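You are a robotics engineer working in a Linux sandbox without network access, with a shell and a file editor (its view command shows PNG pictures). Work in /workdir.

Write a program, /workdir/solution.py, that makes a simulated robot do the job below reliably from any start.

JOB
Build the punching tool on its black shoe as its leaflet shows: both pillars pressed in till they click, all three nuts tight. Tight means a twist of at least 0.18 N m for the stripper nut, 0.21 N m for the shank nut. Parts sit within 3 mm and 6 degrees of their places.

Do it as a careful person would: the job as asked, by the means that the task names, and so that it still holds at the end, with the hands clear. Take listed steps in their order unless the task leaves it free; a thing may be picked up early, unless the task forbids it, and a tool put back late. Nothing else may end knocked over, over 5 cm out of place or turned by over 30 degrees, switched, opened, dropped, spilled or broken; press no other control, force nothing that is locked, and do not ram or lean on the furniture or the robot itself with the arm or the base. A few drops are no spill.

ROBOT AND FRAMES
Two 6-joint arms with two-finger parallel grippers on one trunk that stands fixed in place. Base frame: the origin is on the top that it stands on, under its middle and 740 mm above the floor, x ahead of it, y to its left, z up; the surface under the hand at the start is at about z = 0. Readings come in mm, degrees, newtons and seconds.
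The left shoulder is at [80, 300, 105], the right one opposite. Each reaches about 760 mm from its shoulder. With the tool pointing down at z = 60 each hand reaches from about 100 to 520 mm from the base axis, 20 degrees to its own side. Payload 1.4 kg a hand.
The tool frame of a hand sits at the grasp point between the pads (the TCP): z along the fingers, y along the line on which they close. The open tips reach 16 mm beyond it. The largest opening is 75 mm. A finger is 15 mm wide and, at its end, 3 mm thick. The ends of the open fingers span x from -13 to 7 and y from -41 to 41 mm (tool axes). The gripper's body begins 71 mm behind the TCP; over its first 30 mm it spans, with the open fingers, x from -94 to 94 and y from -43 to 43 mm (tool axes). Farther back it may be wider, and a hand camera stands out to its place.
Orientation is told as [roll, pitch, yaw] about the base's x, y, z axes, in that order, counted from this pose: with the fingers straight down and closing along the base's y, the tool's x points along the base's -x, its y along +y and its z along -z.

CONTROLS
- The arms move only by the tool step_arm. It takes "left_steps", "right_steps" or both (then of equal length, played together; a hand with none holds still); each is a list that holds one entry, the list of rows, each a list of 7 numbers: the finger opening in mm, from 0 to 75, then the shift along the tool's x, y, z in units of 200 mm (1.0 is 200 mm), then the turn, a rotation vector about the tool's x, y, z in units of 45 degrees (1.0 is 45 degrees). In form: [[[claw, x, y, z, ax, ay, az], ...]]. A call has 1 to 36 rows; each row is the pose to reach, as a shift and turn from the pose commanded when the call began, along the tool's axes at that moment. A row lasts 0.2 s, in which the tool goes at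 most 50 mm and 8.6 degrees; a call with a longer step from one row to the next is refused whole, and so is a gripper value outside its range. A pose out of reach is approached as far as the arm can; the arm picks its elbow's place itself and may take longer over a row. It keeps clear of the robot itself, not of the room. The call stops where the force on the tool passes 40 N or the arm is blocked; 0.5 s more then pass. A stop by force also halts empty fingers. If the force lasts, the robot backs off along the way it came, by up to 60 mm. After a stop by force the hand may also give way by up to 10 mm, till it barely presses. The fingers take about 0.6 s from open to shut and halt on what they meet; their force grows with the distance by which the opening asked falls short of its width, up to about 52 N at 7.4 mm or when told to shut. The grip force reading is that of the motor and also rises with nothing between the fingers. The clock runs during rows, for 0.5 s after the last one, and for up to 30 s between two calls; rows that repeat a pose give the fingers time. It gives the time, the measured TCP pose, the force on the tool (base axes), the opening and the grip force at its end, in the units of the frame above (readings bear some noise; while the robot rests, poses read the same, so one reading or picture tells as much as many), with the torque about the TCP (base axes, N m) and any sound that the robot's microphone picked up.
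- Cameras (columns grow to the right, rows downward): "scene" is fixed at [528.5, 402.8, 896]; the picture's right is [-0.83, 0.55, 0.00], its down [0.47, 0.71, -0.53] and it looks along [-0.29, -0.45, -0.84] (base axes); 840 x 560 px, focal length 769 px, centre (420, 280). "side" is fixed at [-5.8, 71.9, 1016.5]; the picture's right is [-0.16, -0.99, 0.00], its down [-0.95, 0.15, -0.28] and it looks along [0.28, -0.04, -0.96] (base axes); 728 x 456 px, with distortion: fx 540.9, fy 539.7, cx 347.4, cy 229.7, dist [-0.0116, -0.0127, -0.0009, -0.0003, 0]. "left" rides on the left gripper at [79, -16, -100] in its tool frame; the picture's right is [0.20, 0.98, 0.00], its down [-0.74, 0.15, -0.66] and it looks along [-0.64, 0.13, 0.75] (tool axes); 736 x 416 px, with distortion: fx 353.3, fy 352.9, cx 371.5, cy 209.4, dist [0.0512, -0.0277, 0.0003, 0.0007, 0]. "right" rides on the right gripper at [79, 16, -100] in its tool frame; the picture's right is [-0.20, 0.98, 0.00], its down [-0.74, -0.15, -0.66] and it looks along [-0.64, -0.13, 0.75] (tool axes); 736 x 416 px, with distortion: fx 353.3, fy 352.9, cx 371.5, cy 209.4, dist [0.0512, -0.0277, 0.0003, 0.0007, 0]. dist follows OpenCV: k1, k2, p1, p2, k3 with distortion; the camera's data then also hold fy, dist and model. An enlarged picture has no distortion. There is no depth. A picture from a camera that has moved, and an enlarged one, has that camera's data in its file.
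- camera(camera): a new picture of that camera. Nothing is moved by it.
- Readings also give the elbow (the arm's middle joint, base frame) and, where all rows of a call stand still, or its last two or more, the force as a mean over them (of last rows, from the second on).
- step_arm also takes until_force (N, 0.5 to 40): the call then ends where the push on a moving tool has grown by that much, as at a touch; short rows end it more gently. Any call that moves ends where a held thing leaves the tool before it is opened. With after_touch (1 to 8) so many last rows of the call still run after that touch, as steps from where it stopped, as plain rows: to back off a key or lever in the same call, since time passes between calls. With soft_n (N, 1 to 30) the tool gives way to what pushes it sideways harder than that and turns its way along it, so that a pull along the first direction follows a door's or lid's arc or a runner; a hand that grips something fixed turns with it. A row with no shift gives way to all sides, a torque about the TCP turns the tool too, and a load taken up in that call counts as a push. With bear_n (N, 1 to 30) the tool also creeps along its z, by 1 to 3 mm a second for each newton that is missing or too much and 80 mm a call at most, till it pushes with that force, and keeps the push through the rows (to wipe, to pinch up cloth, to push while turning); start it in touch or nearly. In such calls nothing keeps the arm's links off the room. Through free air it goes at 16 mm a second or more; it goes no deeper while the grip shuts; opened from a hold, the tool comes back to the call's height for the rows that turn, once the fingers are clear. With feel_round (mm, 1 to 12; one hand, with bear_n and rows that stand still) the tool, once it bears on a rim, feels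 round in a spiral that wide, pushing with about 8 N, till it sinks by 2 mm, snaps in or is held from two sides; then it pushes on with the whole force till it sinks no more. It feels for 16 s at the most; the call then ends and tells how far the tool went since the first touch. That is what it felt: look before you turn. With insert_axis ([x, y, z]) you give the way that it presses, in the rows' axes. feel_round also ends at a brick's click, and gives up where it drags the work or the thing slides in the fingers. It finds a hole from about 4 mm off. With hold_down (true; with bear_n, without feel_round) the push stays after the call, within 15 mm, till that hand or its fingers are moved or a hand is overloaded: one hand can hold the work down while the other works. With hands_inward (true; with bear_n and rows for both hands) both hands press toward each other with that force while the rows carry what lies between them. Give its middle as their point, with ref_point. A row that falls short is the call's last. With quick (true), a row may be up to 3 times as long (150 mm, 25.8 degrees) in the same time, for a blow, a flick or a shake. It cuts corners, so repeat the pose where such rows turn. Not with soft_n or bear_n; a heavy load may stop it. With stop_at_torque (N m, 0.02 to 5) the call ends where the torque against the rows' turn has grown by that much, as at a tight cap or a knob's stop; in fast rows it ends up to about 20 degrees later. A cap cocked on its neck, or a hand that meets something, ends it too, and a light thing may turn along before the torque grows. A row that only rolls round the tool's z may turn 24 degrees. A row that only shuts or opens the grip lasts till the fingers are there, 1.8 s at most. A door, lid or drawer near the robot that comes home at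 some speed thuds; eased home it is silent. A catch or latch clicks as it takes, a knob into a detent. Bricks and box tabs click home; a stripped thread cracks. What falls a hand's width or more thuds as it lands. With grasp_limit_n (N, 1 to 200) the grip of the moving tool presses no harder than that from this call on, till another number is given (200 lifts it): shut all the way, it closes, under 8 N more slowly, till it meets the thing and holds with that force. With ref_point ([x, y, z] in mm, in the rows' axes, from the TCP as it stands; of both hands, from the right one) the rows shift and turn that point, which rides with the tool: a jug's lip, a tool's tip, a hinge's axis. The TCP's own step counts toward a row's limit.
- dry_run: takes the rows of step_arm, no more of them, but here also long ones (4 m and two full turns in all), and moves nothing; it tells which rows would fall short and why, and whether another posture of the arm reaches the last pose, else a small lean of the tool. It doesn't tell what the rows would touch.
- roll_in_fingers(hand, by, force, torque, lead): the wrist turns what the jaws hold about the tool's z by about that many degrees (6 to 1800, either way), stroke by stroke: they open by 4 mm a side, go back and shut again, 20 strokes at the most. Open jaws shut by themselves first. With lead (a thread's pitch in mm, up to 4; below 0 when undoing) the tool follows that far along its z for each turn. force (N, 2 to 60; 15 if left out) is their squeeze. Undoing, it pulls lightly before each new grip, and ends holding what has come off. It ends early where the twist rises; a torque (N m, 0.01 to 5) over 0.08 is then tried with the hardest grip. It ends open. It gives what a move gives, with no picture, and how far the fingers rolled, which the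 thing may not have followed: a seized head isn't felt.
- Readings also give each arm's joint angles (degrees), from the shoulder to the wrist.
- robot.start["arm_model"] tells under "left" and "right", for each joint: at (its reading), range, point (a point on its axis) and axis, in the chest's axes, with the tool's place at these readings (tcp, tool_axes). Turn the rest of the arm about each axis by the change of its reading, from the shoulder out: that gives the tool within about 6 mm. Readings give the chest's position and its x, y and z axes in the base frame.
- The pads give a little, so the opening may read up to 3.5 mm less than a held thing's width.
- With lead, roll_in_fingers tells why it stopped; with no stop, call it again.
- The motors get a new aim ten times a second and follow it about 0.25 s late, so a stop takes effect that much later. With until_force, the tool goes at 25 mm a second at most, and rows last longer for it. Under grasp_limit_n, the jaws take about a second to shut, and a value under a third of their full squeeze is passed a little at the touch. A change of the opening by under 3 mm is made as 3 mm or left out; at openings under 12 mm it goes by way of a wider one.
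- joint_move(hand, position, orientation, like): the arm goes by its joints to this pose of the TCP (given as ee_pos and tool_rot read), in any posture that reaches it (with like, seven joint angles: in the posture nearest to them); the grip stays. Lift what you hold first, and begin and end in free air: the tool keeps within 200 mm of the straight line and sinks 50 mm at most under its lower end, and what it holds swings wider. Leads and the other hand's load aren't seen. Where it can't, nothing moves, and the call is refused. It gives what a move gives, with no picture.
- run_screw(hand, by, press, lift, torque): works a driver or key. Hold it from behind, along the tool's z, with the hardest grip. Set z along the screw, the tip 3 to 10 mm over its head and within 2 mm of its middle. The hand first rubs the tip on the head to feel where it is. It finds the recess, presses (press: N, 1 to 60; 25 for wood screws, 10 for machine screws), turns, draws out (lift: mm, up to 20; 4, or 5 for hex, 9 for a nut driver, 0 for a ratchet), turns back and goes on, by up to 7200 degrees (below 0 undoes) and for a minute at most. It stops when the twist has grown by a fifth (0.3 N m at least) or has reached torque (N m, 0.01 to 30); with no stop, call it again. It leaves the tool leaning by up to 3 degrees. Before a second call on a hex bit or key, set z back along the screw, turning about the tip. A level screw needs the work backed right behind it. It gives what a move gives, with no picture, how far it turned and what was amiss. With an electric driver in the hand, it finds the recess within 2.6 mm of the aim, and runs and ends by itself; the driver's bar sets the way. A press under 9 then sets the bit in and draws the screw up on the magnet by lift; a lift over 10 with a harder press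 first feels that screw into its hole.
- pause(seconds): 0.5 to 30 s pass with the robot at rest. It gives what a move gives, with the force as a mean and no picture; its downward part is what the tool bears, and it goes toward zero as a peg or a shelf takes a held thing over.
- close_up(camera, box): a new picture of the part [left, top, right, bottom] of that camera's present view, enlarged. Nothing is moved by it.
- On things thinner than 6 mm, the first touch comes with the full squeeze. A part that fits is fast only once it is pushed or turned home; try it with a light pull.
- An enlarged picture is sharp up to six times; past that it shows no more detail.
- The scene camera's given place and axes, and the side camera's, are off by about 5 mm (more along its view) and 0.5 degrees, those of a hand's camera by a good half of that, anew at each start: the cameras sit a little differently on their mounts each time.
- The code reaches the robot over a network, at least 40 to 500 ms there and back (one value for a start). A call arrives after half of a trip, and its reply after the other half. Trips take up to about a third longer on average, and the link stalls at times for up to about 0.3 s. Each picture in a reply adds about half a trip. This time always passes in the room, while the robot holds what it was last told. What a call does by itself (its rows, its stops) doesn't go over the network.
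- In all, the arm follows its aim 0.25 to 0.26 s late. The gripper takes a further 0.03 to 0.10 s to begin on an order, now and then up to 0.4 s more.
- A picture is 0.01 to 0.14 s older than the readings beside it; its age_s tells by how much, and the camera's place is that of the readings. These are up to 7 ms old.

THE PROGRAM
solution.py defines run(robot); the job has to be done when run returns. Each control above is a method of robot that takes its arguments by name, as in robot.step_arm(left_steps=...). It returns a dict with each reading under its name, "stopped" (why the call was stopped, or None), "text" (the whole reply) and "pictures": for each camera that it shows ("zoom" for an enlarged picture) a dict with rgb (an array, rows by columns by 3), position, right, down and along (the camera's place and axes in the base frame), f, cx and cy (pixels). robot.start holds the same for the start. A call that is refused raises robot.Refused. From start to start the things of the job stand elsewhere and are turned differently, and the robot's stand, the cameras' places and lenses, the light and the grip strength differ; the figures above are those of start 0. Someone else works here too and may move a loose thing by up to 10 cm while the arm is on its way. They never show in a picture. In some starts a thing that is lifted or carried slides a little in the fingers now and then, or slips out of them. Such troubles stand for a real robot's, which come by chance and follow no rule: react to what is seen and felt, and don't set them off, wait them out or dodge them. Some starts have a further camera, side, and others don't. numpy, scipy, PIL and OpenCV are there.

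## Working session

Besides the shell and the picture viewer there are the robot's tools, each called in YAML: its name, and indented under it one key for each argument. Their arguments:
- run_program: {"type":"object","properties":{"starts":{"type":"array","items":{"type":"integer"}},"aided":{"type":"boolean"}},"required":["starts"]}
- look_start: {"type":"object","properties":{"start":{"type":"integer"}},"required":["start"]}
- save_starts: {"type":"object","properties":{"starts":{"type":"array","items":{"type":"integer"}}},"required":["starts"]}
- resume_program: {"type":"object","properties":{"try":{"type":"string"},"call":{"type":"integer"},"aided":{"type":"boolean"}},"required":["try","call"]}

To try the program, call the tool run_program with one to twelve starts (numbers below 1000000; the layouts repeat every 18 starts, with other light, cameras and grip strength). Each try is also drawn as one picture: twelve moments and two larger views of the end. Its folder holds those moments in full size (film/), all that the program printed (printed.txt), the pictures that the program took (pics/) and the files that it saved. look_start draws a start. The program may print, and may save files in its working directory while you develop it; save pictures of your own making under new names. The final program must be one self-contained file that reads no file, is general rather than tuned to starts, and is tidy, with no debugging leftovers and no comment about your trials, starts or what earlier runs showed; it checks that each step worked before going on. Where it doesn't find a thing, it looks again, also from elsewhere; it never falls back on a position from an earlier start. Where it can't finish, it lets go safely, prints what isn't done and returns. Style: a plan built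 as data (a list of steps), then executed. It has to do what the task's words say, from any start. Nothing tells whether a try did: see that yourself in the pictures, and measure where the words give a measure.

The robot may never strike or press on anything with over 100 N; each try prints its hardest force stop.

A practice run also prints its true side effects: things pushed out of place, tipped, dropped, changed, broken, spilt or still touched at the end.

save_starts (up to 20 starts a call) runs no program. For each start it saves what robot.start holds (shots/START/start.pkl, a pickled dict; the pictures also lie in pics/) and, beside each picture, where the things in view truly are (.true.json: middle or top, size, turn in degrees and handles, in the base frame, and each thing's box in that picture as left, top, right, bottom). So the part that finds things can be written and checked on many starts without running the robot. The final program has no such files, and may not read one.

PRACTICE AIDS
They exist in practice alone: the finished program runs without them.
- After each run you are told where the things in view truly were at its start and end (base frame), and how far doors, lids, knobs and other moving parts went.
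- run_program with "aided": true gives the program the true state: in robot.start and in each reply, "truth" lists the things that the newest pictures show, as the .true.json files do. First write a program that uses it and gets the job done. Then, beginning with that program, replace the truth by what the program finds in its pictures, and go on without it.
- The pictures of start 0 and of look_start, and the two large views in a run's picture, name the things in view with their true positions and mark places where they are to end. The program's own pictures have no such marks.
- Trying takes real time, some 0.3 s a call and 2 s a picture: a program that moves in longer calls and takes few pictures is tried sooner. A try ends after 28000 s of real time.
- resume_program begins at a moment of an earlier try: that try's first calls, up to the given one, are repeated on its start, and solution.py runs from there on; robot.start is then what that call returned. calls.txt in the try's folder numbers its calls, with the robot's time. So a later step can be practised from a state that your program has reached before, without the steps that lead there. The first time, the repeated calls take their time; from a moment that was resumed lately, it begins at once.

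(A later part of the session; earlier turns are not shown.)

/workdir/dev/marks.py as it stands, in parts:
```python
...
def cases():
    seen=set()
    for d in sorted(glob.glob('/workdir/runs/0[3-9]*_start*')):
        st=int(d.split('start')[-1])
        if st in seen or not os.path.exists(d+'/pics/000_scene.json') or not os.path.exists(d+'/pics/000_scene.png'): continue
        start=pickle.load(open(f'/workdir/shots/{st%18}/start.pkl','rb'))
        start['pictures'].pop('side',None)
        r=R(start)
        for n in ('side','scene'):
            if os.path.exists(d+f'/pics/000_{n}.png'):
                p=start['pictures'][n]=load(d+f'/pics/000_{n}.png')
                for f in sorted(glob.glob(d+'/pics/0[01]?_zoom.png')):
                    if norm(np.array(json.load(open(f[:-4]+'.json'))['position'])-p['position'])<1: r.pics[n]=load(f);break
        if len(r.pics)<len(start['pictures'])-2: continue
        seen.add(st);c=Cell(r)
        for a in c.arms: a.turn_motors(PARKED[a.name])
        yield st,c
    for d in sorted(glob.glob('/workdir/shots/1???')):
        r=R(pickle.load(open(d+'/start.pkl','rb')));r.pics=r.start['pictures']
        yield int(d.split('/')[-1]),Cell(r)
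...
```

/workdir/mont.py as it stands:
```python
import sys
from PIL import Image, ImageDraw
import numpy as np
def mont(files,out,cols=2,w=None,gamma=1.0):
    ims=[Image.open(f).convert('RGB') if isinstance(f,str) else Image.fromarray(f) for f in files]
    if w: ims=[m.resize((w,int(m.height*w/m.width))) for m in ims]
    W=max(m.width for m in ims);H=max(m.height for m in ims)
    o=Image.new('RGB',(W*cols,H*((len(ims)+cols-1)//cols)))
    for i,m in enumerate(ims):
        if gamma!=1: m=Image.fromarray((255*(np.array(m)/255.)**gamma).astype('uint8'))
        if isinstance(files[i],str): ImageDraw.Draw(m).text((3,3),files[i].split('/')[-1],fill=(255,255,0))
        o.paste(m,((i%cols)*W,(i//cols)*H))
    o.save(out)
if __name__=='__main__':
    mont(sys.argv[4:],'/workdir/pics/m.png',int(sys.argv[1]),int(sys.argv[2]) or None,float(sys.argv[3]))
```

run_program:
  starts: [155,160,164,165,166,167,168,169,170,171,172,173]

```text
start 155: the program ran to its end; ended at 1148 s after 653 calls; force stops 0; side effects: none; picture: runs/075_start155/film.png
truly, at the start (base frame, mm): die shoe middle [332.0, -175.0, 28.0], turned 96.0 degrees; die spring middle [283.0, -28.0, 22.0], turned -2.0 degrees; die spring middle [169.0, 34.0, 22.0], turned 136.0 degrees; round die middle [357.0, 46.0, 11.0], turned 12.0 degrees; stripper bar middle [386.0, -435.0, 5.0], turned -93.0 degrees; punch plate middle [162.0, -118.0, 13.0], turned 67.0 degrees; round punch middle [400.0, -5.0, 37.0], turned -90.0 degrees; guide pillar middle [473.0, 82.0, 11.0], turned 0.0 degrees; stripper nut middle [296.0, -370.0, 7.0], turned -115.0 degrees; guide pillar middle [331.0, 117.0, 11.0], turned 180.0 degrees; stripper nut middle [419.0, -193.0, 7.0], turned 128.0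 degrees; shank nut middle [440.0, -272.0, 15.0], turned 47.0 degrees; hexagon stone middle [386.0, 228.0, 9.0], turned -76.0 degrees; round stone middle [384.0, 172.0, 10.0], turned -90.0 degrees; square stone middle [280.0, 230.0, 9.0], turned -70.0 degrees; punching tool leaflet middle [584.0, -300.0, 133.0], turned -91.0 degrees
truly, at the end (base frame, mm): die shoe middle [332.0, -175.0, 28.0], turned 96.0 degrees; die spring middle [326.0, -121.0, 46.0], turned -37.0 degrees; round die middle [332.0, -175.0, 21.0], turned -146.0 degrees; stripper bar middle [332.0, -175.0, 39.0], turned -84.0 degrees; punch plate middle [332.0, -175.0, 81.0], turned -84.0 degrees; round punch middle [331.0, -175.0, 72.0], turned -114.0 degrees; guide pillar middle [326.0, -120.0, 55.0], turned -174.0 degrees; stripper nut middle [302.0, -178.0, 51.0], turned -116.0 degrees; guide pillar middle [338.0, -230.0, 55.0], turned -114.0 degrees; stripper nut middle [361.0, -172.0, 51.0], turned 141.0 degrees; shank nut middle [332.0, -175.0, 107.0], turned 131.0 degrees; square stone middle [280.0, 230.0, 9.0], turned -70.0 degrees; small round stone middle [332.0, 200.0, 9.0], turned -90.0 degrees; hexagon stone middle [278.0, 170.0, 9.0], turned -50.0 degrees; hexagon stone middle [386.0, 228.0, 9.0], turned -76.0 degrees; round stone middle [384.0, 172.0, 10.0], turned -90.0 degrees
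The punching tool is built.

start 160: the simulator could not run this start; take another

start 164: the program ran to its end; ended at 1238 s after 683 calls; force stops 0; side effects: none; picture: runs/075_start164/film.png
truly, at the start (base frame, mm): die shoe middle [217.0, 88.0, 28.0], turned 106.0 degrees; die spring middle [347.0, -73.0, 22.0], turned -74.0 degrees; die spring middle [315.0, 206.0, 22.0], turned 25.0 degrees; round die middle [348.0, 50.0, 11.0], turned 76.0 degrees; stripper bar middle [440.0, -64.0, 5.0], turned 4.0 degrees; punch plate middle [373.0, -275.0, 13.0], turned 91.0 degrees; round punch middle [400.0, 145.0, 37.0], turned -90.0 degrees; guide pillar middle [325.0, -155.0, 11.0], turned -147.0 degrees; stripper nut middle [462.0, -291.0, 7.0], turned 10.0 degrees; guide pillar middle [426.0, 60.0, 11.0], turned -130.0 degrees; stripper nut middle [443.0, -178.0, 7.0], turned -179.0 degrees; shank nut middle [57.0, -143.0, 15.0], turned 28.0 degrees; round stone middle [384.0, 322.0, 10.0], turned -90.0 degrees; hexagon stone middle [386.0, 378.0, 9.0], turned -76.0 degrees; small round stone middle [332.0, 350.0, 9.0], turned -90.0 degrees; hexagon stone middle [278.0, 320.0, 9.0], turned -50.0 degrees
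truly, at the end (base frame, mm): die shoe middle [217.0, 88.0, 28.0], turned 106.0 degrees; die spring middle [201.0, 141.0, 46.0], turned -59.0 degrees; die spring middle [233.0, 34.0, 46.0], turned -4.0 degrees; round die middle [218.0, 88.0, 21.0], turned 33.0 degrees; stripper bar middle [217.0, 87.0, 39.0], turned -74.0 degrees; punch plate middle [217.0, 88.0, 81.0], turned 106.0 degrees; round punch middle [217.0, 88.0, 72.0], turned -131.0 degrees; guide pillar middle [233.0, 35.0, 55.0], turned -61.0 degrees; stripper nut middle [188.0, 79.0, 51.0], turned 48.0 degrees; guide pillar middle [202.0, 140.0, 55.0], turned 91.0 degrees; stripper nut middle [246.0, 96.0, 51.0], turned -146.0 degrees; shank nut middle [217.0, 88.0, 107.0], turned 142.0 degrees; hexagon stone middle [278.0, 320.0, 9.0], turned -50.0 degrees; small round stone middle [332.0, 350.0, 9.0], turned -90.0 degrees; round stone middle [384.0, 322.0, 10.0], turned -90.0 degrees; hexagon stone middle [386.0, 378.0, 9.0], turned -76.0 degrees
The punching tool is built.

start 165: the program ran to its end; ended at 1474 s after 720 calls; force stops 0; side effects: none; picture: runs/075_start165/film.png
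truly, at the start (base frame, mm): die shoe middle [340.0, -41.0, 28.0], turned -169.0 degrees; die spring middle [172.0, 180.0, 22.0], turned -67.0 degrees; die spring middle [298.0, 172.0, 22.0], turned -22.0 degrees; round die middle [100.0, -64.0, 11.0], turned -31.0 degrees; stripper bar middle [143.0, -235.0, 5.0], turned 84.0 degrees; punch plate middle [170.0, -396.0, 13.0], turned -88.0 degrees; round punch middle [350.0, 95.0, 37.0], turned -90.0 degrees; guide pillar middle [360.0, 185.0, 11.0], turned 159.0 degrees; stripper nut middle [130.0, -123.0, 7.0], turned -70.0 degrees; guide pillar middle [153.0, -28.0, 11.0], turned -5.0 degrees; stripper nut middle [211.0, -89.0, 7.0], turned 55.0 degrees; shank nut middle [322.0, -143.0, 15.0], turned 3.0 degrees; round stone middle [334.0, 272.0, 10.0], turned -90.0 degrees; hexagon stone middle [336.0, 328.0, 9.0], turned -76.0 degrees; small round stone middle [282.0, 300.0, 9.0], turned -90.0 degrees; square stone middle [230.0, 330.0, 9.0], turned -70.0 degrees
truly, at the end (base frame, mm): die shoe middle [340.0, -41.0, 28.0], turned -169.0 degrees; die spring middle [394.0, -30.0, 46.0], turned -101.0 degrees; die spring middle [286.0, -51.0, 46.0], turned -56.0 degrees; round die middle [340.0, -41.0, 21.0], turned 26.0 degrees; stripper bar middle [339.0, -40.0, 39.0], turned 11.0 degrees; punch plate middle [339.0, -40.0, 81.0], turned 11.0 degrees; round punch middle [340.0, -40.0, 72.0], turned 36.0 degrees; guide pillar middle [393.0, -30.0, 55.0], turned -79.0 degrees; stripper nut middle [334.0, -11.0, 51.0], turned -53.0 degrees; guide pillar middle [286.0, -51.0, 55.0], turned 162.0 degrees; stripper nut middle [345.0, -70.0, 51.0], turned 15.0 degrees; shank nut middle [339.0, -40.0, 107.0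], turned -100.0 degrees; square stone middle [230.0, 330.0, 9.0], turned -70.0 degrees; hexagon stone middle [228.0, 270.0, 9.0], turned -50.0 degrees; small round stone middle [282.0, 300.0, 9.0], turned -90.0 degrees; hexagon stone middle [336.0, 328.0, 9.0], turned -76.0 degrees
The punching tool is built.

start 166: the program ran to its end; ended at 1304 s after 707 calls; force stops 0; side effects: none; picture: runs/075_start166/film.png
truly, at the start (base frame, mm): die shoe middle [324.0, -172.0, 28.0], turned -89.0 degrees; die spring middle [473.0, 90.0, 22.0], turned -54.0 degrees; die spring middle [215.0, -190.0, 22.0], turned -120.0 degrees; round die middle [341.0, 153.0, 11.0], turned 73.0 degrees; stripper bar middle [270.0, -318.0, 5.0], turned 172.0 degrees; punch plate middle [176.0, -421.0, 13.0], turned -69.0 degrees; round punch middle [400.0, 45.0, 37.0], turned -90.0 degrees; guide pillar middle [431.0, -28.0, 11.0], turned -144.0 degrees; stripper nut middle [417.0, -160.0, 7.0], turned -113.0 degrees; guide pillar middle [249.0, 60.0, 11.0], turned -86.0 degrees; stripper nut middle [425.0, -227.0, 7.0], turned 93.0 degrees; shank nut middle [378.0, -431.0, 15.0], turned 151.0 degrees; hexagon stone middle [386.0, 278.0, 9.0], turned -76.0 degrees; round stone middle [384.0, 222.0, 10.0], turned -90.0 degrees; small round stone middle [332.0, 250.0, 9.0], turned -90.0 degrees; square stone middle [280.0, 280.0, 9.0], turned -70.0 degrees
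truly, at the end (base frame, mm): die shoe middle [324.0, -172.0, 28.0], turned -89.0 degrees; die spring middle [325.0, -228.0, 46.0], turned -83.0 degrees; die spring middle [323.0, -117.0, 46.0], turned 106.0 degrees; round die middle [324.0, -172.0, 21.0], turned 180.0 degrees; stripper bar middle [323.0, -172.0, 39.0], turned -89.0 degrees; punch plate middle [324.0, -172.0, 81.0], turned -89.0 degrees; guide pillar middle [325.0, -227.0, 55.0], turned -166.0 degrees; stripper nut middle [354.0, -172.0, 51.0], turned -105.0 degrees; guide pillar middle [323.0, -117.0, 55.0], turned 153.0 degrees; stripper nut middle [294.0, -173.0, 51.0], turned 87.0 degrees; shank nut middle [324.0, -172.0, 107.0], turned 126.0 degrees; square stone middle [280.0, 280.0, 9.0], turned -70.0 degrees; hexagon stone middle [278.0, 220.0, 9.0], turned -50.0 degrees; small round stone middle [332.0, 250.0, 9.0], turned -90.0 degrees; hexagon stone middle [386.0, 278.0, 9.0], turned -76.0 degrees; round stone middle [384.0, 222.0, 10.0], turned -90.0 degrees
stand the second pillar in its bore: the fingers missed the pillar
The punching tool is built.

start 167: the program ran to its end; ended at 6093 s after 2050 calls; force stops 0; side effects: none; picture: runs/075_start167/film.png
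truly, at the start (base frame, mm): die shoe middle [282.0, 30.0, 28.0], turned 175.0 degrees; die spring middle [206.0, 138.0, 22.0], turned 8.0 degrees; die spring middle [199.0, 229.0, 22.0], turned 56.0 degrees; round die middle [469.0, -41.0, 11.0], turned 43.0 degrees; stripper bar middle [453.0, -257.0, 5.0], turned 179.0 degrees; punch plate middle [339.0, -158.0, 13.0], turned -38.0 degrees; round punch middle [400.0, 245.0, 37.0], turned -90.0 degrees; guide pillar middle [325.0, 192.0, 11.0], turned -105.0 degrees; stripper nut middle [399.0, -4.0, 7.0], turned -80.0 degrees; guide pillar middle [427.0, 48.0, 11.0], turned 177.0 degrees; stripper nut middle [460.0, 16.0, 7.0], turned 5.0 degrees; shank nut middle [91.0, -140.0, 15.0], turned -3.0 degrees; round stone middle [384.0, 422.0, 10.0], turned -90.0 degrees; small round stone middle [332.0, 450.0, 9.0], turned -90.0 degrees; hexagon stone middle [386.0, 478.0, 9.0], turned -76.0 degrees; punching tool leaflet middle [609.0, 45.0, 133.0], turned -91.0 degrees
truly, at the end (base frame, mm): die shoe middle [282.0, 31.0, 28.0], turned 176.0 degrees; die spring middle [206.0, 138.0, 22.0], turned 8.0 degrees; die spring middle [199.0, 229.0, 22.0], turned 56.0 degrees; round die middle [282.0, 31.0, 21.0], turned 69.0 degrees; stripper bar middle [282.0, 30.0, 39.0], turned 176.0 degrees; punch plate middle [339.0, -158.0, 13.0], turned -38.0 degrees; round punch middle [400.0, 245.0, 37.0], turned -90.0 degrees; guide pillar middle [337.0, 27.0, 54.0], turned 76.0 degrees; stripper nut middle [280.0, 1.0, 51.0], turned -93.0 degrees; guide pillar middle [427.0, 48.0, 11.0], turned 177.0 degrees; stripper nut middle [284.0, 61.0, 51.0], turned 9.0 degrees; shank nut middle [91.0, -140.0, 15.0], turned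 -3.0 degrees; hexagon stone middle [278.0, 420.0, 9.0], turned -50.0 degrees; small round stone middle [332.0, 450.0, 9.0], turned -90.0 degrees; round stone middle [384.0, 422.0, 10.0], turned -90.0 degrees; hexagon stone middle [386.0, 478.0, 9.0], turned -76.0 degrees
stand the first pillar in its bore: the left arm was stopped on its way (None)
stand the first pillar in its bore: the left arm was stopped on its way (None)
stand the first pillar in its bore: the pillar is not found
stand the first pillar in its bore: the pillar is not found
stand the first pillar in its bore: the pillar is not found
stand the first pillar in its bore: the fingers missed the pillar
stand the first pillar in its bore: the fingers missed the pillar
stand the first pillar in its bore: the fingers missed the pillar
Not done: stand the first pillar in its bore; press the first pillar till it clicks; stand the second pillar in its bore; press the second pillar till it clicks; slip the first spring over its pillar; slip the second spring over its pillar; slide the punch plate onto the pillars; drop the punch through the plate; put on the shank nut; tighten the shank nut; take the hands clear

start 168: the program ran to its end; ended at 1592 s after 731 calls; force stops 0; side effects: none; picture: runs/075_start168/film.png
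truly, at the start (base frame, mm): die shoe middle [273.0, -194.0, 28.0], turned -89.0 degrees; die spring middle [307.0, 8.0, 22.0], turned -6.0 degrees; die spring middle [118.0, -154.0, 22.0], turned -71.0 degrees; round die middle [204.0, -64.0, 11.0], turned -74.0 degrees; stripper bar middle [402.0, -411.0, 5.0], turned -124.0 degrees; punch plate middle [179.0, -359.0, 13.0], turned -85.0 degrees; round punch middle [350.0, 45.0, 37.0], turned -90.0 degrees; guide pillar middle [404.0, -130.0, 11.0], turned -18.0 degrees; stripper nut middle [309.0, -392.0, 7.0], turned 7.0 degrees; guide pillar middle [396.0, 93.0, 11.0], turned 87.0 degrees; stripper nut middle [251.0, -58.0, 7.0], turned 171.0 degrees; shank nut middle [249.0, -425.0, 15.0], turned 25.0 degrees; hexagon stone middle [336.0, 278.0, 9.0], turned -76.0 degrees; round stone middle [334.0, 222.0, 10.0], turned -90.0 degrees; small round stone middle [282.0, 250.0, 9.0], turned -90.0 degrees; square stone middle [230.0, 280.0, 9.0], turned -70.0 degrees
truly, at the end (base frame, mm): die shoe middle [273.0, -194.0, 28.0], turned -89.0 degrees; die spring middle [274.0, -248.0, 46.0], turned -36.0 degrees; die spring middle [272.0, -139.0, 46.0], turned -28.0 degrees; round die middle [273.0, -194.0, 21.0], turned -57.0 degrees; stripper bar middle [272.0, -193.0, 39.0], turned -89.0 degrees; punch plate middle [273.0, -194.0, 81.0], turned -89.0 degrees; round punch middle [272.0, -194.0, 72.0], turned -122.0 degrees; guide pillar middle [274.0, -249.0, 55.0], turned -105.0 degrees; stripper nut middle [303.0, -193.0, 51.0], turned 59.0 degrees; guide pillar middle [272.0, -139.0, 55.0], turned -179.0 degrees; stripper nut middle [243.0, -194.0, 51.0], turned 133.0 degrees; shank nut middle [273.0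, -194.0, 107.0], turned 141.0 degrees; square stone middle [230.0, 280.0, 9.0], turned -70.0 degrees; small round stone middle [282.0, 250.0, 9.0], turned -90.0 degrees; hexagon stone middle [228.0, 220.0, 9.0], turned -50.0 degrees; hexagon stone middle [336.0, 278.0, 9.0], turned -76.0 degrees
put on the shank nut: the shank nut has slipped out of the fingers
put on the shank nut: the fingers missed the shank nut
The punching tool is built.

start 169: the program ran to its end; ended at 1445 s after 724 calls; force stops 0; side effects: none; picture: runs/075_start169/film.png
truly, at the start (base frame, mm): die shoe middle [179.0, 35.0, 28.0], turned -5.0 degrees; die spring middle [332.0, 62.0, 22.0], turned -141.0 degrees; die spring middle [277.0, 264.0, 22.0], turned -126.0 degrees; round die middle [293.0, -22.0, 11.0], turned -81.0 degrees; stripper bar middle [323.0, -381.0, 5.0], turned 121.0 degrees; punch plate middle [309.0, -208.0, 13.0], turned 100.0 degrees; round punch middle [400.0, 145.0, 37.0], turned -90.0 degrees; guide pillar middle [436.0, 153.0, 11.0], turned -92.0 degrees; stripper nut middle [417.0, -103.0, 7.0], turned -108.0 degrees; guide pillar middle [336.0, 249.0, 11.0], turned 8.0 degrees; stripper nut middle [135.0, -197.0, 7.0], turned -138.0 degrees; shank nut middle [89.0, -134.0, 15.0], turned 129.0 degrees; round stone middle [384.0, 322.0, 10.0], turned -90.0 degrees; hexagon stone middle [386.0, 378.0, 9.0], turned -76.0 degrees; small round stone middle [332.0, 350.0, 9.0], turned -90.0 degrees; hexagon stone middle [278.0, 320.0, 9.0], turned -50.0 degrees
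truly, at the end (base frame, mm): die shoe middle [179.0, 36.0, 28.0], turned -5.0 degrees; die spring middle [124.0, 40.0, 46.0], turned 20.0 degrees; die spring middle [234.0, 30.0, 46.0], turned 34.0 degrees; round die middle [179.0, 35.0, 21.0], turned 140.0 degrees; stripper bar middle [179.0, 35.0, 39.0], turned 175.0 degrees; punch plate middle [179.0, 36.0, 81.0], turned 175.0 degrees; round punch middle [179.0, 36.0, 72.0], turned -126.0 degrees; guide pillar middle [124.0, 40.0, 55.0], turned -57.0 degrees; stripper nut middle [177.0, 6.0, 51.0], turned -121.0 degrees; guide pillar middle [234.0, 31.0, 55.0], turned -50.0 degrees; stripper nut middle [182.0, 65.0, 51.0], turned -152.0 degrees; shank nut middle [179.0, 36.0, 107.0], turned -161.0 degrees; square stone middle [280.0, 380.0, 9.0], turned -70.0 degrees; hexagon stone middle [278.0, 320.0, 9.0], turned -50.0 degrees; small round stone middle [332.0, 350.0, 9.0], turned -90.0 degrees; round stone middle [384.0, 322.0, 10.0], turned -90.0 degrees
The punching tool is built.

start 170: the program ran to its end; ended at 1439 s after 709 calls; force stops 0; side effects: none; picture: runs/075_start170/film.png
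truly, at the start (base frame, mm): die shoe middle [179.0, -61.0, 28.0], turned 167.0 degrees; die spring middle [93.0, 140.0, 22.0], turned 170.0 degrees; die spring middle [347.0, 89.0, 22.0], turned 7.0 degrees; round die middle [385.0, 13.0, 11.0], turned 112.0 degrees; stripper bar middle [308.0, -41.0, 5.0], turned 179.0 degrees; punch plate middle [268.0, -247.0, 13.0], turned -49.0 degrees; round punch middle [400.0, 145.0, 37.0], turned -90.0 degrees; guide pillar middle [388.0, -51.0, 11.0], turned -138.0 degrees; stripper nut middle [149.0, -333.0, 7.0], turned 104.0 degrees; guide pillar middle [278.0, 136.0, 11.0], turned 92.0 degrees; stripper nut middle [461.0, -247.0, 7.0], turned 16.0 degrees; shank nut middle [492.0, -318.0, 15.0], turned 19.0 degrees; round stone middle [384.0, 322.0, 10.0], turned -90.0 degrees; hexagon stone middle [386.0, 378.0, 9.0], turned -76.0 degrees; small round stone middle [332.0, 350.0, 9.0], turned -90.0 degrees; hexagon stone middle [278.0, 320.0, 9.0], turned -50.0 degrees
truly, at the end (base frame, mm): die shoe middle [179.0, -61.0, 28.0], turned 166.0 degrees; die spring middle [232.0, -74.0, 46.0], turned -157.0 degrees; round die middle [179.0, -61.0, 21.0], turned 144.0 degrees; stripper bar middle [178.0, -61.0, 39.0], turned 167.0 degrees; punch plate middle [179.0, -61.0, 81.0], turned -14.0 degrees; round punch middle [179.0, -61.0, 72.0], turned -149.0 degrees; guide pillar middle [125.0, -48.0, 55.0], turned -74.0 degrees; stripper nut middle [172.0, -90.0, 51.0], turned 68.0 degrees; guide pillar middle [232.0, -73.0, 55.0], turned 47.0 degrees; stripper nut middle [186.0, -31.0, 51.0], turned 40.0 degrees; shank nut middle [179.0, -61.0, 107.0], turned -100.0 degrees; square stone middle [280.0, 380.0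, 9.0], turned -70.0 degrees; hexagon stone middle [278.0, 320.0, 9.0], turned -50.0 degrees; small round stone middle [332.0, 350.0, 9.0], turned -90.0 degrees; round stone middle [384.0, 322.0, 10.0], turned -90.0 degrees; hexagon stone middle [386.0, 378.0, 9.0], turned -76.0 degrees
The punching tool is built.

start 171: the program ran to its end; ended at 1497 s after 694 calls; force stops 0; side effects: none; picture: runs/075_start171/film.png
truly, at the start (base frame, mm): die shoe middle [200.0, -8.0, 28.0], turned 87.0 degrees; die spring middle [347.0, -41.0, 22.0], turned 172.0 degrees; die spring middle [437.0, 158.0, 22.0], turned 15.0 degrees; round die middle [449.0, 264.0, 11.0], turned 133.0 degrees; stripper bar middle [338.0, -186.0, 5.0], turned 154.0 degrees; punch plate middle [190.0, -195.0, 13.0], turned 20.0 degrees; round punch middle [350.0, 145.0, 37.0], turned -90.0 degrees; guide pillar middle [169.0, 151.0, 11.0], turned -138.0 degrees; stripper nut middle [290.0, -77.0, 7.0], turned -13.0 degrees; guide pillar middle [358.0, 260.0, 11.0], turned 34.0 degrees; stripper nut middle [220.0, -284.0, 7.0], turned 62.0 degrees; shank nut middle [262.0, -439.0, 15.0], turned -95.0 degrees; round stone middle [334.0, 322.0, 10.0], turned -90.0 degrees; hexagon stone middle [336.0, 378.0, 9.0], turned -76.0 degrees; small round stone middle [282.0, 350.0, 9.0], turned -90.0 degrees; hexagon stone middle [228.0, 320.0, 9.0], turned -50.0 degrees
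truly, at the end (base frame, mm): die shoe middle [200.0, -8.0, 28.0], turned 87.0 degrees; die spring middle [197.0, -62.0, 46.0], turned 171.0 degrees; die spring middle [203.0, 47.0, 46.0], turned 5.0 degrees; round die middle [200.0, -7.0, 21.0], turned 55.0 degrees; stripper bar middle [201.0, -8.0, 39.0], turned -93.0 degrees; punch plate middle [200.0, -8.0, 81.0], turned 86.0 degrees; round punch middle [200.0, -7.0, 72.0], turned -109.0 degrees; guide pillar middle [203.0, 47.0, 55.0], turned 73.0 degrees; stripper nut middle [230.0, -9.0, 51.0], turned -21.0 degrees; guide pillar middle [197.0, -63.0, 55.0], turned -65.0 degrees; stripper nut middle [170.0, -6.0, 51.0], turned 94.0 degrees; shank nut middle [200.0, -8.0, 107.0], turned -77.0 degrees; square stone middle [230.0, 380.0, 9.0], turned -70.0 degrees; hexagon stone middle [228.0, 320.0, 9.0], turned -50.0 degrees; small round stone middle [282.0, 350.0, 9.0], turned -90.0 degrees; round stone middle [334.0, 322.0, 10.0], turned -90.0 degrees
slip the second spring over its pillar: the spring has slipped out of the fingers
The punching tool is built.

start 172: the program ran to its end; ended at 1487 s after 720 calls; force stops 0; side effects: none; picture: runs/075_start172/film.png
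truly, at the start (base frame, mm): die shoe middle [185.0, -144.0, 28.0], turned 167.0 degrees; die spring middle [323.0, -24.0, 22.0], turned -82.0 degrees; die spring middle [222.0, 29.0, 22.0], turned 33.0 degrees; round die middle [163.0, 32.0, 11.0], turned 53.0 degrees; stripper bar middle [422.0, -217.0, 5.0], turned -85.0 degrees; punch plate middle [282.0, -341.0, 13.0], turned 85.0 degrees; round punch middle [400.0, 45.0, 37.0], turned -90.0 degrees; guide pillar middle [418.0, -137.0, 11.0], turned 37.0 degrees; stripper nut middle [391.0, -54.0, 7.0], turned 99.0 degrees; guide pillar middle [388.0, 154.0, 11.0], turned -15.0 degrees; stripper nut middle [201.0, -303.0, 7.0], turned -113.0 degrees; shank nut middle [383.0, -489.0, 15.0], turned -141.0 degrees; hexagon stone middle [386.0, 278.0, 9.0], turned -76.0 degrees; round stone middle [384.0, 222.0, 10.0], turned -90.0 degrees; small round stone middle [332.0, 250.0, 9.0], turned -90.0 degrees; square stone middle [280.0, 280.0, 9.0], turned -70.0 degrees
truly, at the end (base frame, mm): die shoe middle [185.0, -144.0, 28.0], turned 167.0 degrees; die spring middle [131.0, -132.0, 46.0], turned 100.0 degrees; die spring middle [240.0, -157.0, 46.0], turned 35.0 degrees; round die middle [186.0, -145.0, 21.0], turned -5.0 degrees; stripper bar middle [186.0, -145.0, 39.0], turned -13.0 degrees; punch plate middle [185.0, -144.0, 81.0], turned -13.0 degrees; round punch middle [186.0, -144.0, 72.0], turned -92.0 degrees; guide pillar middle [239.0, -157.0, 55.0], turned -89.0 degrees; stripper nut middle [192.0, -115.0, 51.0], turned 93.0 degrees; guide pillar middle [132.0, -132.0, 55.0], turned 77.0 degrees; stripper nut middle [179.0, -173.0, 51.0], turned -134.0 degrees; shank nut middle [185.0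, -144.0, 107.0], turned -110.0 degrees; square stone middle [280.0, 280.0, 9.0], turned -70.0 degrees; hexagon stone middle [278.0, 220.0, 9.0], turned -50.0 degrees; small round stone middle [332.0, 250.0, 9.0], turned -90.0 degrees; hexagon stone middle [386.0, 278.0, 9.0], turned -76.0 degrees
The punching tool is built.

start 173: the program ran to its end; ended at 1239 s after 701 calls; force stops 0; side effects: none; picture: runs/075_start173/film.png
truly, at the start (base frame, mm): die shoe middle [332.0, -175.0, 28.0], turned 96.0 degrees; die spring middle [283.0, -28.0, 22.0], turned -2.0 degrees; die spring middle [169.0, 34.0, 22.0], turned 136.0 degrees; round die middle [357.0, 46.0, 11.0], turned 12.0 degrees; stripper bar middle [386.0, -435.0, 5.0], turned -93.0 degrees; punch plate middle [162.0, -118.0, 13.0], turned 67.0 degrees; round punch middle [400.0, -5.0, 37.0], turned -90.0 degrees; guide pillar middle [473.0, 82.0, 11.0], turned 0.0 degrees; stripper nut middle [296.0, -370.0, 7.0], turned -115.0 degrees; guide pillar middle [331.0, 117.0, 11.0], turned 180.0 degrees; stripper nut middle [419.0, -193.0, 7.0], turned 128.0 degrees; shank nut middle [440.0, -272.0, 15.0], turned 47.0 degrees; hexagon stone middle [386.0, 228.0, 9.0], turned -76.0 degrees; small round stone middle [332.0, 200.0, 9.0], turned -90.0 degrees; round stone middle [384.0, 172.0, 10.0], turned -90.0 degrees; square stone middle [280.0, 230.0, 9.0], turned -70.0 degrees
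truly, at the end (base frame, mm): die shoe middle [332.0, -175.0, 28.0], turned 96.0 degrees; die spring middle [338.0, -230.0, 46.0], turned -27.0 degrees; die spring middle [326.0, -120.0, 46.0], turned -37.0 degrees; round die middle [332.0, -175.0, 21.0], turned -148.0 degrees; stripper bar middle [331.0, -175.0, 39.0], turned -83.0 degrees; punch plate middle [332.0, -175.0, 81.0], turned -84.0 degrees; round punch middle [332.0, -175.0, 72.0], turned -113.0 degrees; guide pillar middle [326.0, -120.0, 55.0], turned -152.0 degrees; stripper nut middle [302.0, -178.0, 51.0], turned -116.0 degrees; guide pillar middle [338.0, -229.0, 55.0], turned -115.0 degrees; stripper nut middle [361.0, -172.0, 51.0], turned 90.0 degrees; shank nut middle [332.0, -175.0, 107.0], turned 127.0 degrees; square stone middle [280.0, 230.0, 9.0], turned -70.0 degrees; small round stone middle [332.0, 200.0, 9.0], turned -90.0 degrees; hexagon stone middle [278.0, 170.0, 9.0], turned -50.0 degrees; hexagon stone middle [386.0, 228.0, 9.0], turned -76.0 degrees
The punching tool is built.
```

```bash
cd /workdir; cat dev/span.sh; sed -n 400,640p runs/075_start167/calls.txt | awk '{printf "%s:%s(%.1f) ",$1,substr($4,1,1),$2-p;p=$2}'; echo; ls runs/075_start167/pics/*.png | xargs -n1 basename | sed 's/_zoom.png//' | sort -n | awk '$1>380 && $1<700' | tr '\n' ' '
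```

```text
#!/bin/bash
# span.sh run from to cols width [every]
f=(); i=0; for p in $(ls /workdir/runs/$1/pics/*.png | sort -V); do n=$(basename $p); n=$((10#${n%%_*})); if [ $n -ge $2 -a $n -le $3 ]; then [ $((i % ${6:-1})) = 0 ] && f+=($p); i=$((i+1)); fi; done
echo ${#f[@]}; /workdir/dev/py /workdir/mont.py ${4:-5} ${5:-360} .7 "${f[@]}"
400:s(913.4) 401:d(0.8) 402:s(1.7) 403:s(2.1) 404:s(2.8) 405:j(1.3) 406:s(1.5) 407:d(0.7) 408:s(2.1) 409:c(0.6) 410:d(2.1) 411:s(4.1) 412:c(0.7) 413:d(1.7) 414:s(3.7) 415:c(0.6) 416:d(1.9) 417:s(2.7) 418:c(0.6) 419:d(2.4) 420:s(2.4) 421:c(0.6) 422:d(3.0) 423:s(2.6) 424:c(0.5) 425:d(2.7) 426:s(2.3) 427:c(0.7) 428:d(2.6) 429:s(3.9) 430:c(0.6) 431:d(1.1) 432:s(3.9) 433:c(0.6) 434:d(3.7) 435:s(2.3) 436:c(0.6) 437:d(0.9) 438:s(3.8) 439:d(1.1) 440:s(4.5) 441:c(0.6) 442:d(0.9) 443:s(2.1) 444:c(0.7) 445:d(30.5) 446:s(3.8) 447:d(0.8) 448:s(3.5) 449:c(0.6) 450:d(4.7) 451:s(2.9) 452:c(0.6) 453:d(30.5) 454:s(1.7) 455:c(0.5) 456:d(2.2) 457:s(3.0) 458:c(0.7) 459:d(30.5) 460:s(3.1) 461:c(0.5) 462:d(2.9) 463:s(2.5) 464:c(0.6) 465:d(29.3) 466:s(1.8) 467:c(0.6) 468:d(2.1) 469:s(2.3) 470:c(0.5) 471:d(2.6) 472:s(2.6) 473:c(0.5) 474:d(0.8) 475:s(3.1) 476:c(0.5) 477:d(0.8) 478:s(2.2) 479:c(0.6) 480:d(0.8) 481:s(4.0) 482:c(0.6) 483:d(0.8) 484:s(2.0) 485:c(0.6) 486:d(0.9) 487:s(3.2) 488:d(1.9) 489:s(5.9) 490:c(0.5) 491:d(0.8) 492:s(2.7) 493:c(0.5) 494:d(0.9) 495:s(3.4) 496:c(0.5) 497:d(0.9) 498:s(6.5) 499:c(0.5) 500:d(0.8) 501:s(1.7) 502:c(0.6) 503:d(0.8) 504:s(5.6) 505:c(0.6) 506:d(23.7) 507:s(4.9) 508:d(0.7) 509:s(3.5) 510:c(0.6) 511:d(4.0) 512:s(2.3) 513:c(0.6) 514:d(24.0) 515:s(3.0) 516:c(0.5) 517:d(1.9) 518:s(3.1) 519:c(0.5) 520:d(26.0) 521:s(2.3) 522:c(0.5) 523:d(1.7) 524:s(2.5) 525:c(0.5) 526:d(26.8) 527:s(2.7) 528:c(0.5) 529:d(2.1) 530:s(2.7) 531:c(0.5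) 532:d(2.5) 533:s(3.6) 534:c(0.5) 535:d(0.8) 536:s(2.4) 537:c(0.5) 538:d(0.8) 539:s(4.3) 540:d(0.9) 541:s(4.2) 542:c(0.5) 543:d(0.9) 544:s(3.4) 545:c(0.6) 546:d(23.7) 547:s(2.7) 548:d(0.8) 549:s(3.7) 550:c(0.6) 551:d(0.9) 552:s(3.1) 553:c(0.6) 554:d(0.8) 555:s(2.8) 556:c(0.6) 557:d(0.8) 558:s(3.1) 559:d(0.9) 560:s(4.8) 561:c(0.5) 562:d(0.8) 563:s(2.0) 564:c(0.7) 565:d(27.6) 566:s(5.2) 567:d(0.9) 568:s(3.1) 569:c(0.6) 570:d(2.1) 571:s(7.3) 572:c(0.5) 573:d(30.5) 574:s(2.0) 575:c(0.7) 576:d(2.6) 577:s(3.1) 578:c(0.6) 579:d(30.5) 580:s(2.2) 581:c(0.7) 582:d(2.6) 583:s(2.7) 584:c(0.6) 585:d(30.6) 586:s(1.6) 587:j(1.4) 588:j(1.3) 589:j(1.5) 590:d(0.6) 591:s(6.4) 592:s(23.5) 593:d(0.6) 594:s(3.3) 595:c(0.6) 596:d(2.5) 597:s(2.5) 598:c(0.6) 599:d(2.3) 600:s(2.7) 601:c(0.7) 602:d(2.7) 603:s(2.5) 604:c(0.8) 605:d(1.0) 606:s(2.5) 607:c(0.6) 608:d(1.0) 609:s(2.4) 610:c(0.6) 611:d(0.9) 612:s(6.4) 613:d(0.9) 614:s(4.0) 615:c(0.6) 616:d(17.3) 617:s(3.9) 618:d(0.9) 619:s(4.9) 620:c(0.7) 621:d(2.4) 622:s(2.7) 623:c(0.6) 624:d(18.5) 625:s(1.4) 626:c(0.7) 627:d(2.5) 628:s(4.1) 629:c(0.6) 630:d(19.4) 631:s(1.9) 632:c(0.5) 633:d(2.7) 634:s(2.7) 635:c(0.7) 636:d(16.7) 637:s(3.0) 638:d(0.7) 639:s(3.7) 640:c(0.6) 
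435 442 447 450 461 464 467 470 474 477 480 483 486 489 494 497 503 506 509 513 516 519 523 526 529 532 535 538 541 546 549 552 555 559 562 567 570 574 577 580 583 587 590 593 596 601 604 609 612 616 621 624 629 632 636 639 642 645 657 660 663 666 669 672 677 683 686 689 692 695 698 
```

View /workdir/runs/075_start167/film.png

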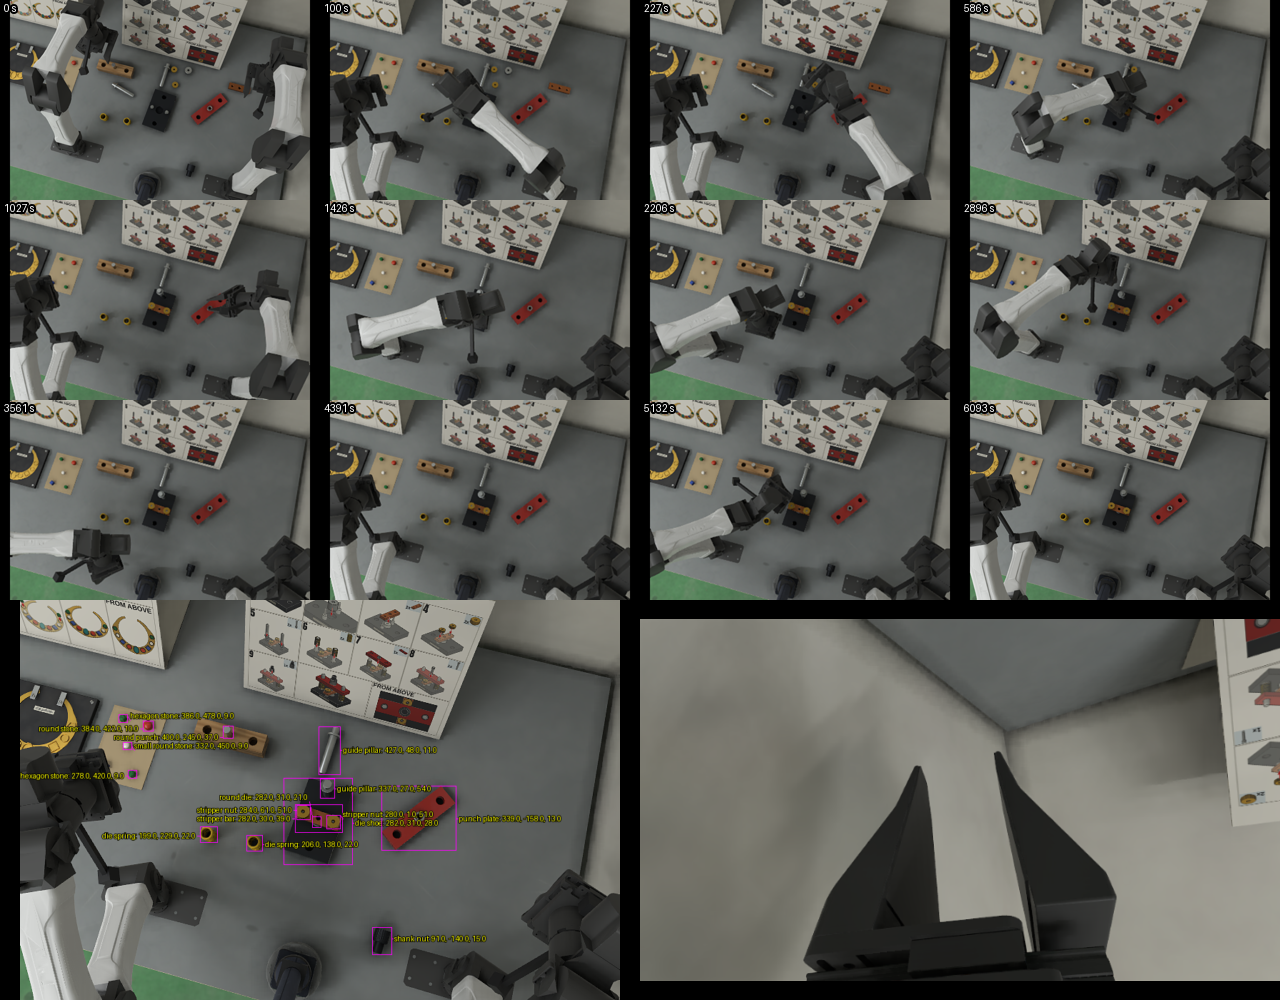

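```bash
cd /workdir; sed -n 340,412p runs/075_start167/calls.txt | awk '{printf "%s:%s(%.1f) ",$1,substr($4,1,1),$2-p;p=$2}'; echo; ls runs/075_start167/pics/*.png | xargs -n1 basename | sed 's/_zoom.png//' | sort -n | awk '$1<460' | tr '\n' ' '; dev/span.sh 075_start167 360 465 4 480
```

```text
340:s(740.1) 341:s(2.0) 342:s(5.9) 343:s(1.5) 344:s(3.4) 345:s(1.9) 346:s(6.6) 347:s(1.5) 348:s(3.5) 349:s(2.1) 350:s(6.3) 351:s(1.4) 352:s(3.5) 353:s(1.8) 354:s(5.9) 355:s(1.5) 356:s(3.5) 357:s(2.0) 358:s(6.4) 359:s(1.4) 360:s(3.6) 361:s(2.1) 362:s(5.5) 363:s(1.5) 364:s(3.5) 365:s(2.2) 366:s(5.9) 367:s(1.6) 368:s(3.5) 369:s(1.9) 370:s(1.8) 371:s(1.6) 372:s(1.7) 373:s(2.5) 374:s(1.5) 375:s(1.6) 376:s(1.7) 377:s(1.6) 378:s(1.3) 379:d(0.7) 380:s(1.7) 381:s(17.3) 382:d(0.7) 383:s(6.8) 384:c(0.6) 385:s(4.4) 386:d(0.6) 387:s(2.4) 388:s(1.5) 389:d(0.7) 390:s(1.7) 391:c(0.7) 392:d(3.7) 393:s(6.9) 394:d(0.7) 395:c(0.6) 396:d(4.1) 397:s(1.5) 398:c(0.7) 399:d(5.1) 400:s(1.5) 401:d(0.8) 402:s(1.7) 403:s(2.1) 404:s(2.8) 405:j(1.3) 406:s(1.5) 407:d(0.7) 408:s(2.1) 409:c(0.6) 410:d(2.1) 411:s(4.1) 412:c(0.7) 
000_left.png 000_right.png 000_scene.png 000_side.png 001 004 008 009 010 011 016 020 023 027 031 035 038 045 049 053 057 061 065 070 077 080 084 087 091 094 100 104 107 110 114 117 121 124 128 132 135 138 142 145 152 156 160 163 167 170 174 181 182 188 193 196 207 212 219 225 230 233 242 247 253 257 261 273 280 341 342 348 352 355 368 373 376 435 442 447 450 9
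```

View /workdir/pics/m.png

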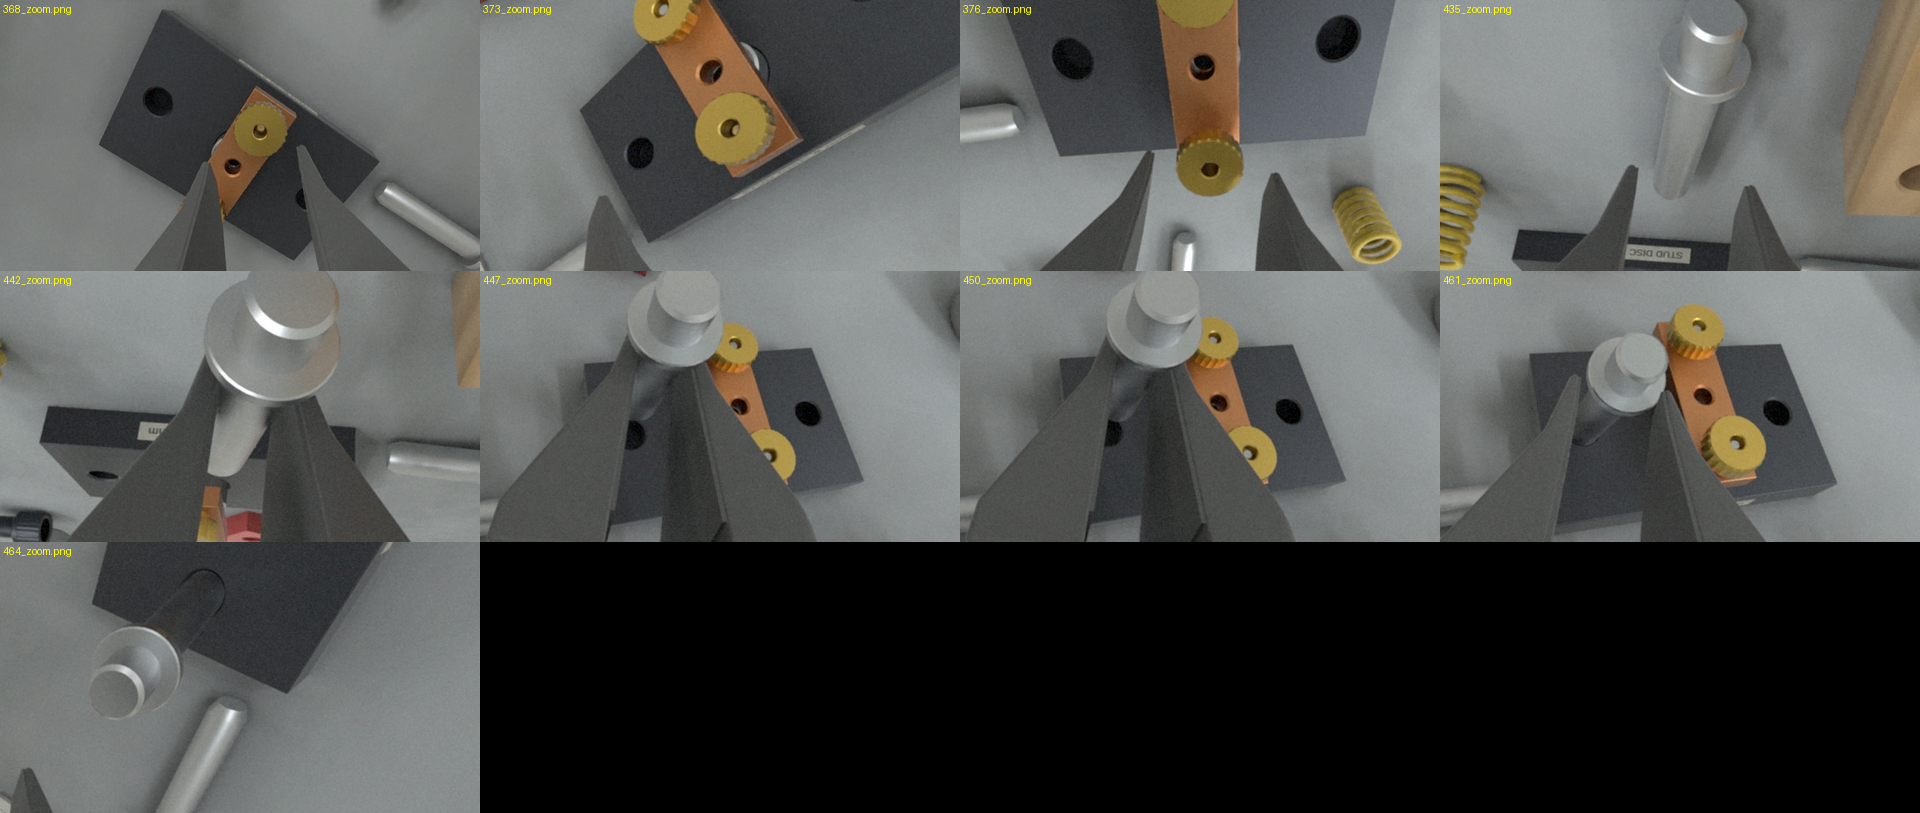

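```bash
cd /workdir; ls; wc -l src/*.py solution.py; cmp solution.py keep/v075.py && echo same
```

```text
__pycache__
dev
keep
mont.py
pics
runs
shots
solution.py
src
start0
   154 src/a_geom.py
   111 src/b_shape.py
   151 src/c_parts.py
   243 src/d_view.py
   239 src/e_arm.py
    97 src/f_room.py
   482 src/g_cell.py
   315 src/gs_survey.py
    77 src/h_grasp.py
    91 src/i_route.py
   349 src/j_skills.py
   149 src/k_plan.py
  2458 solution.py
  4916 total
same
```

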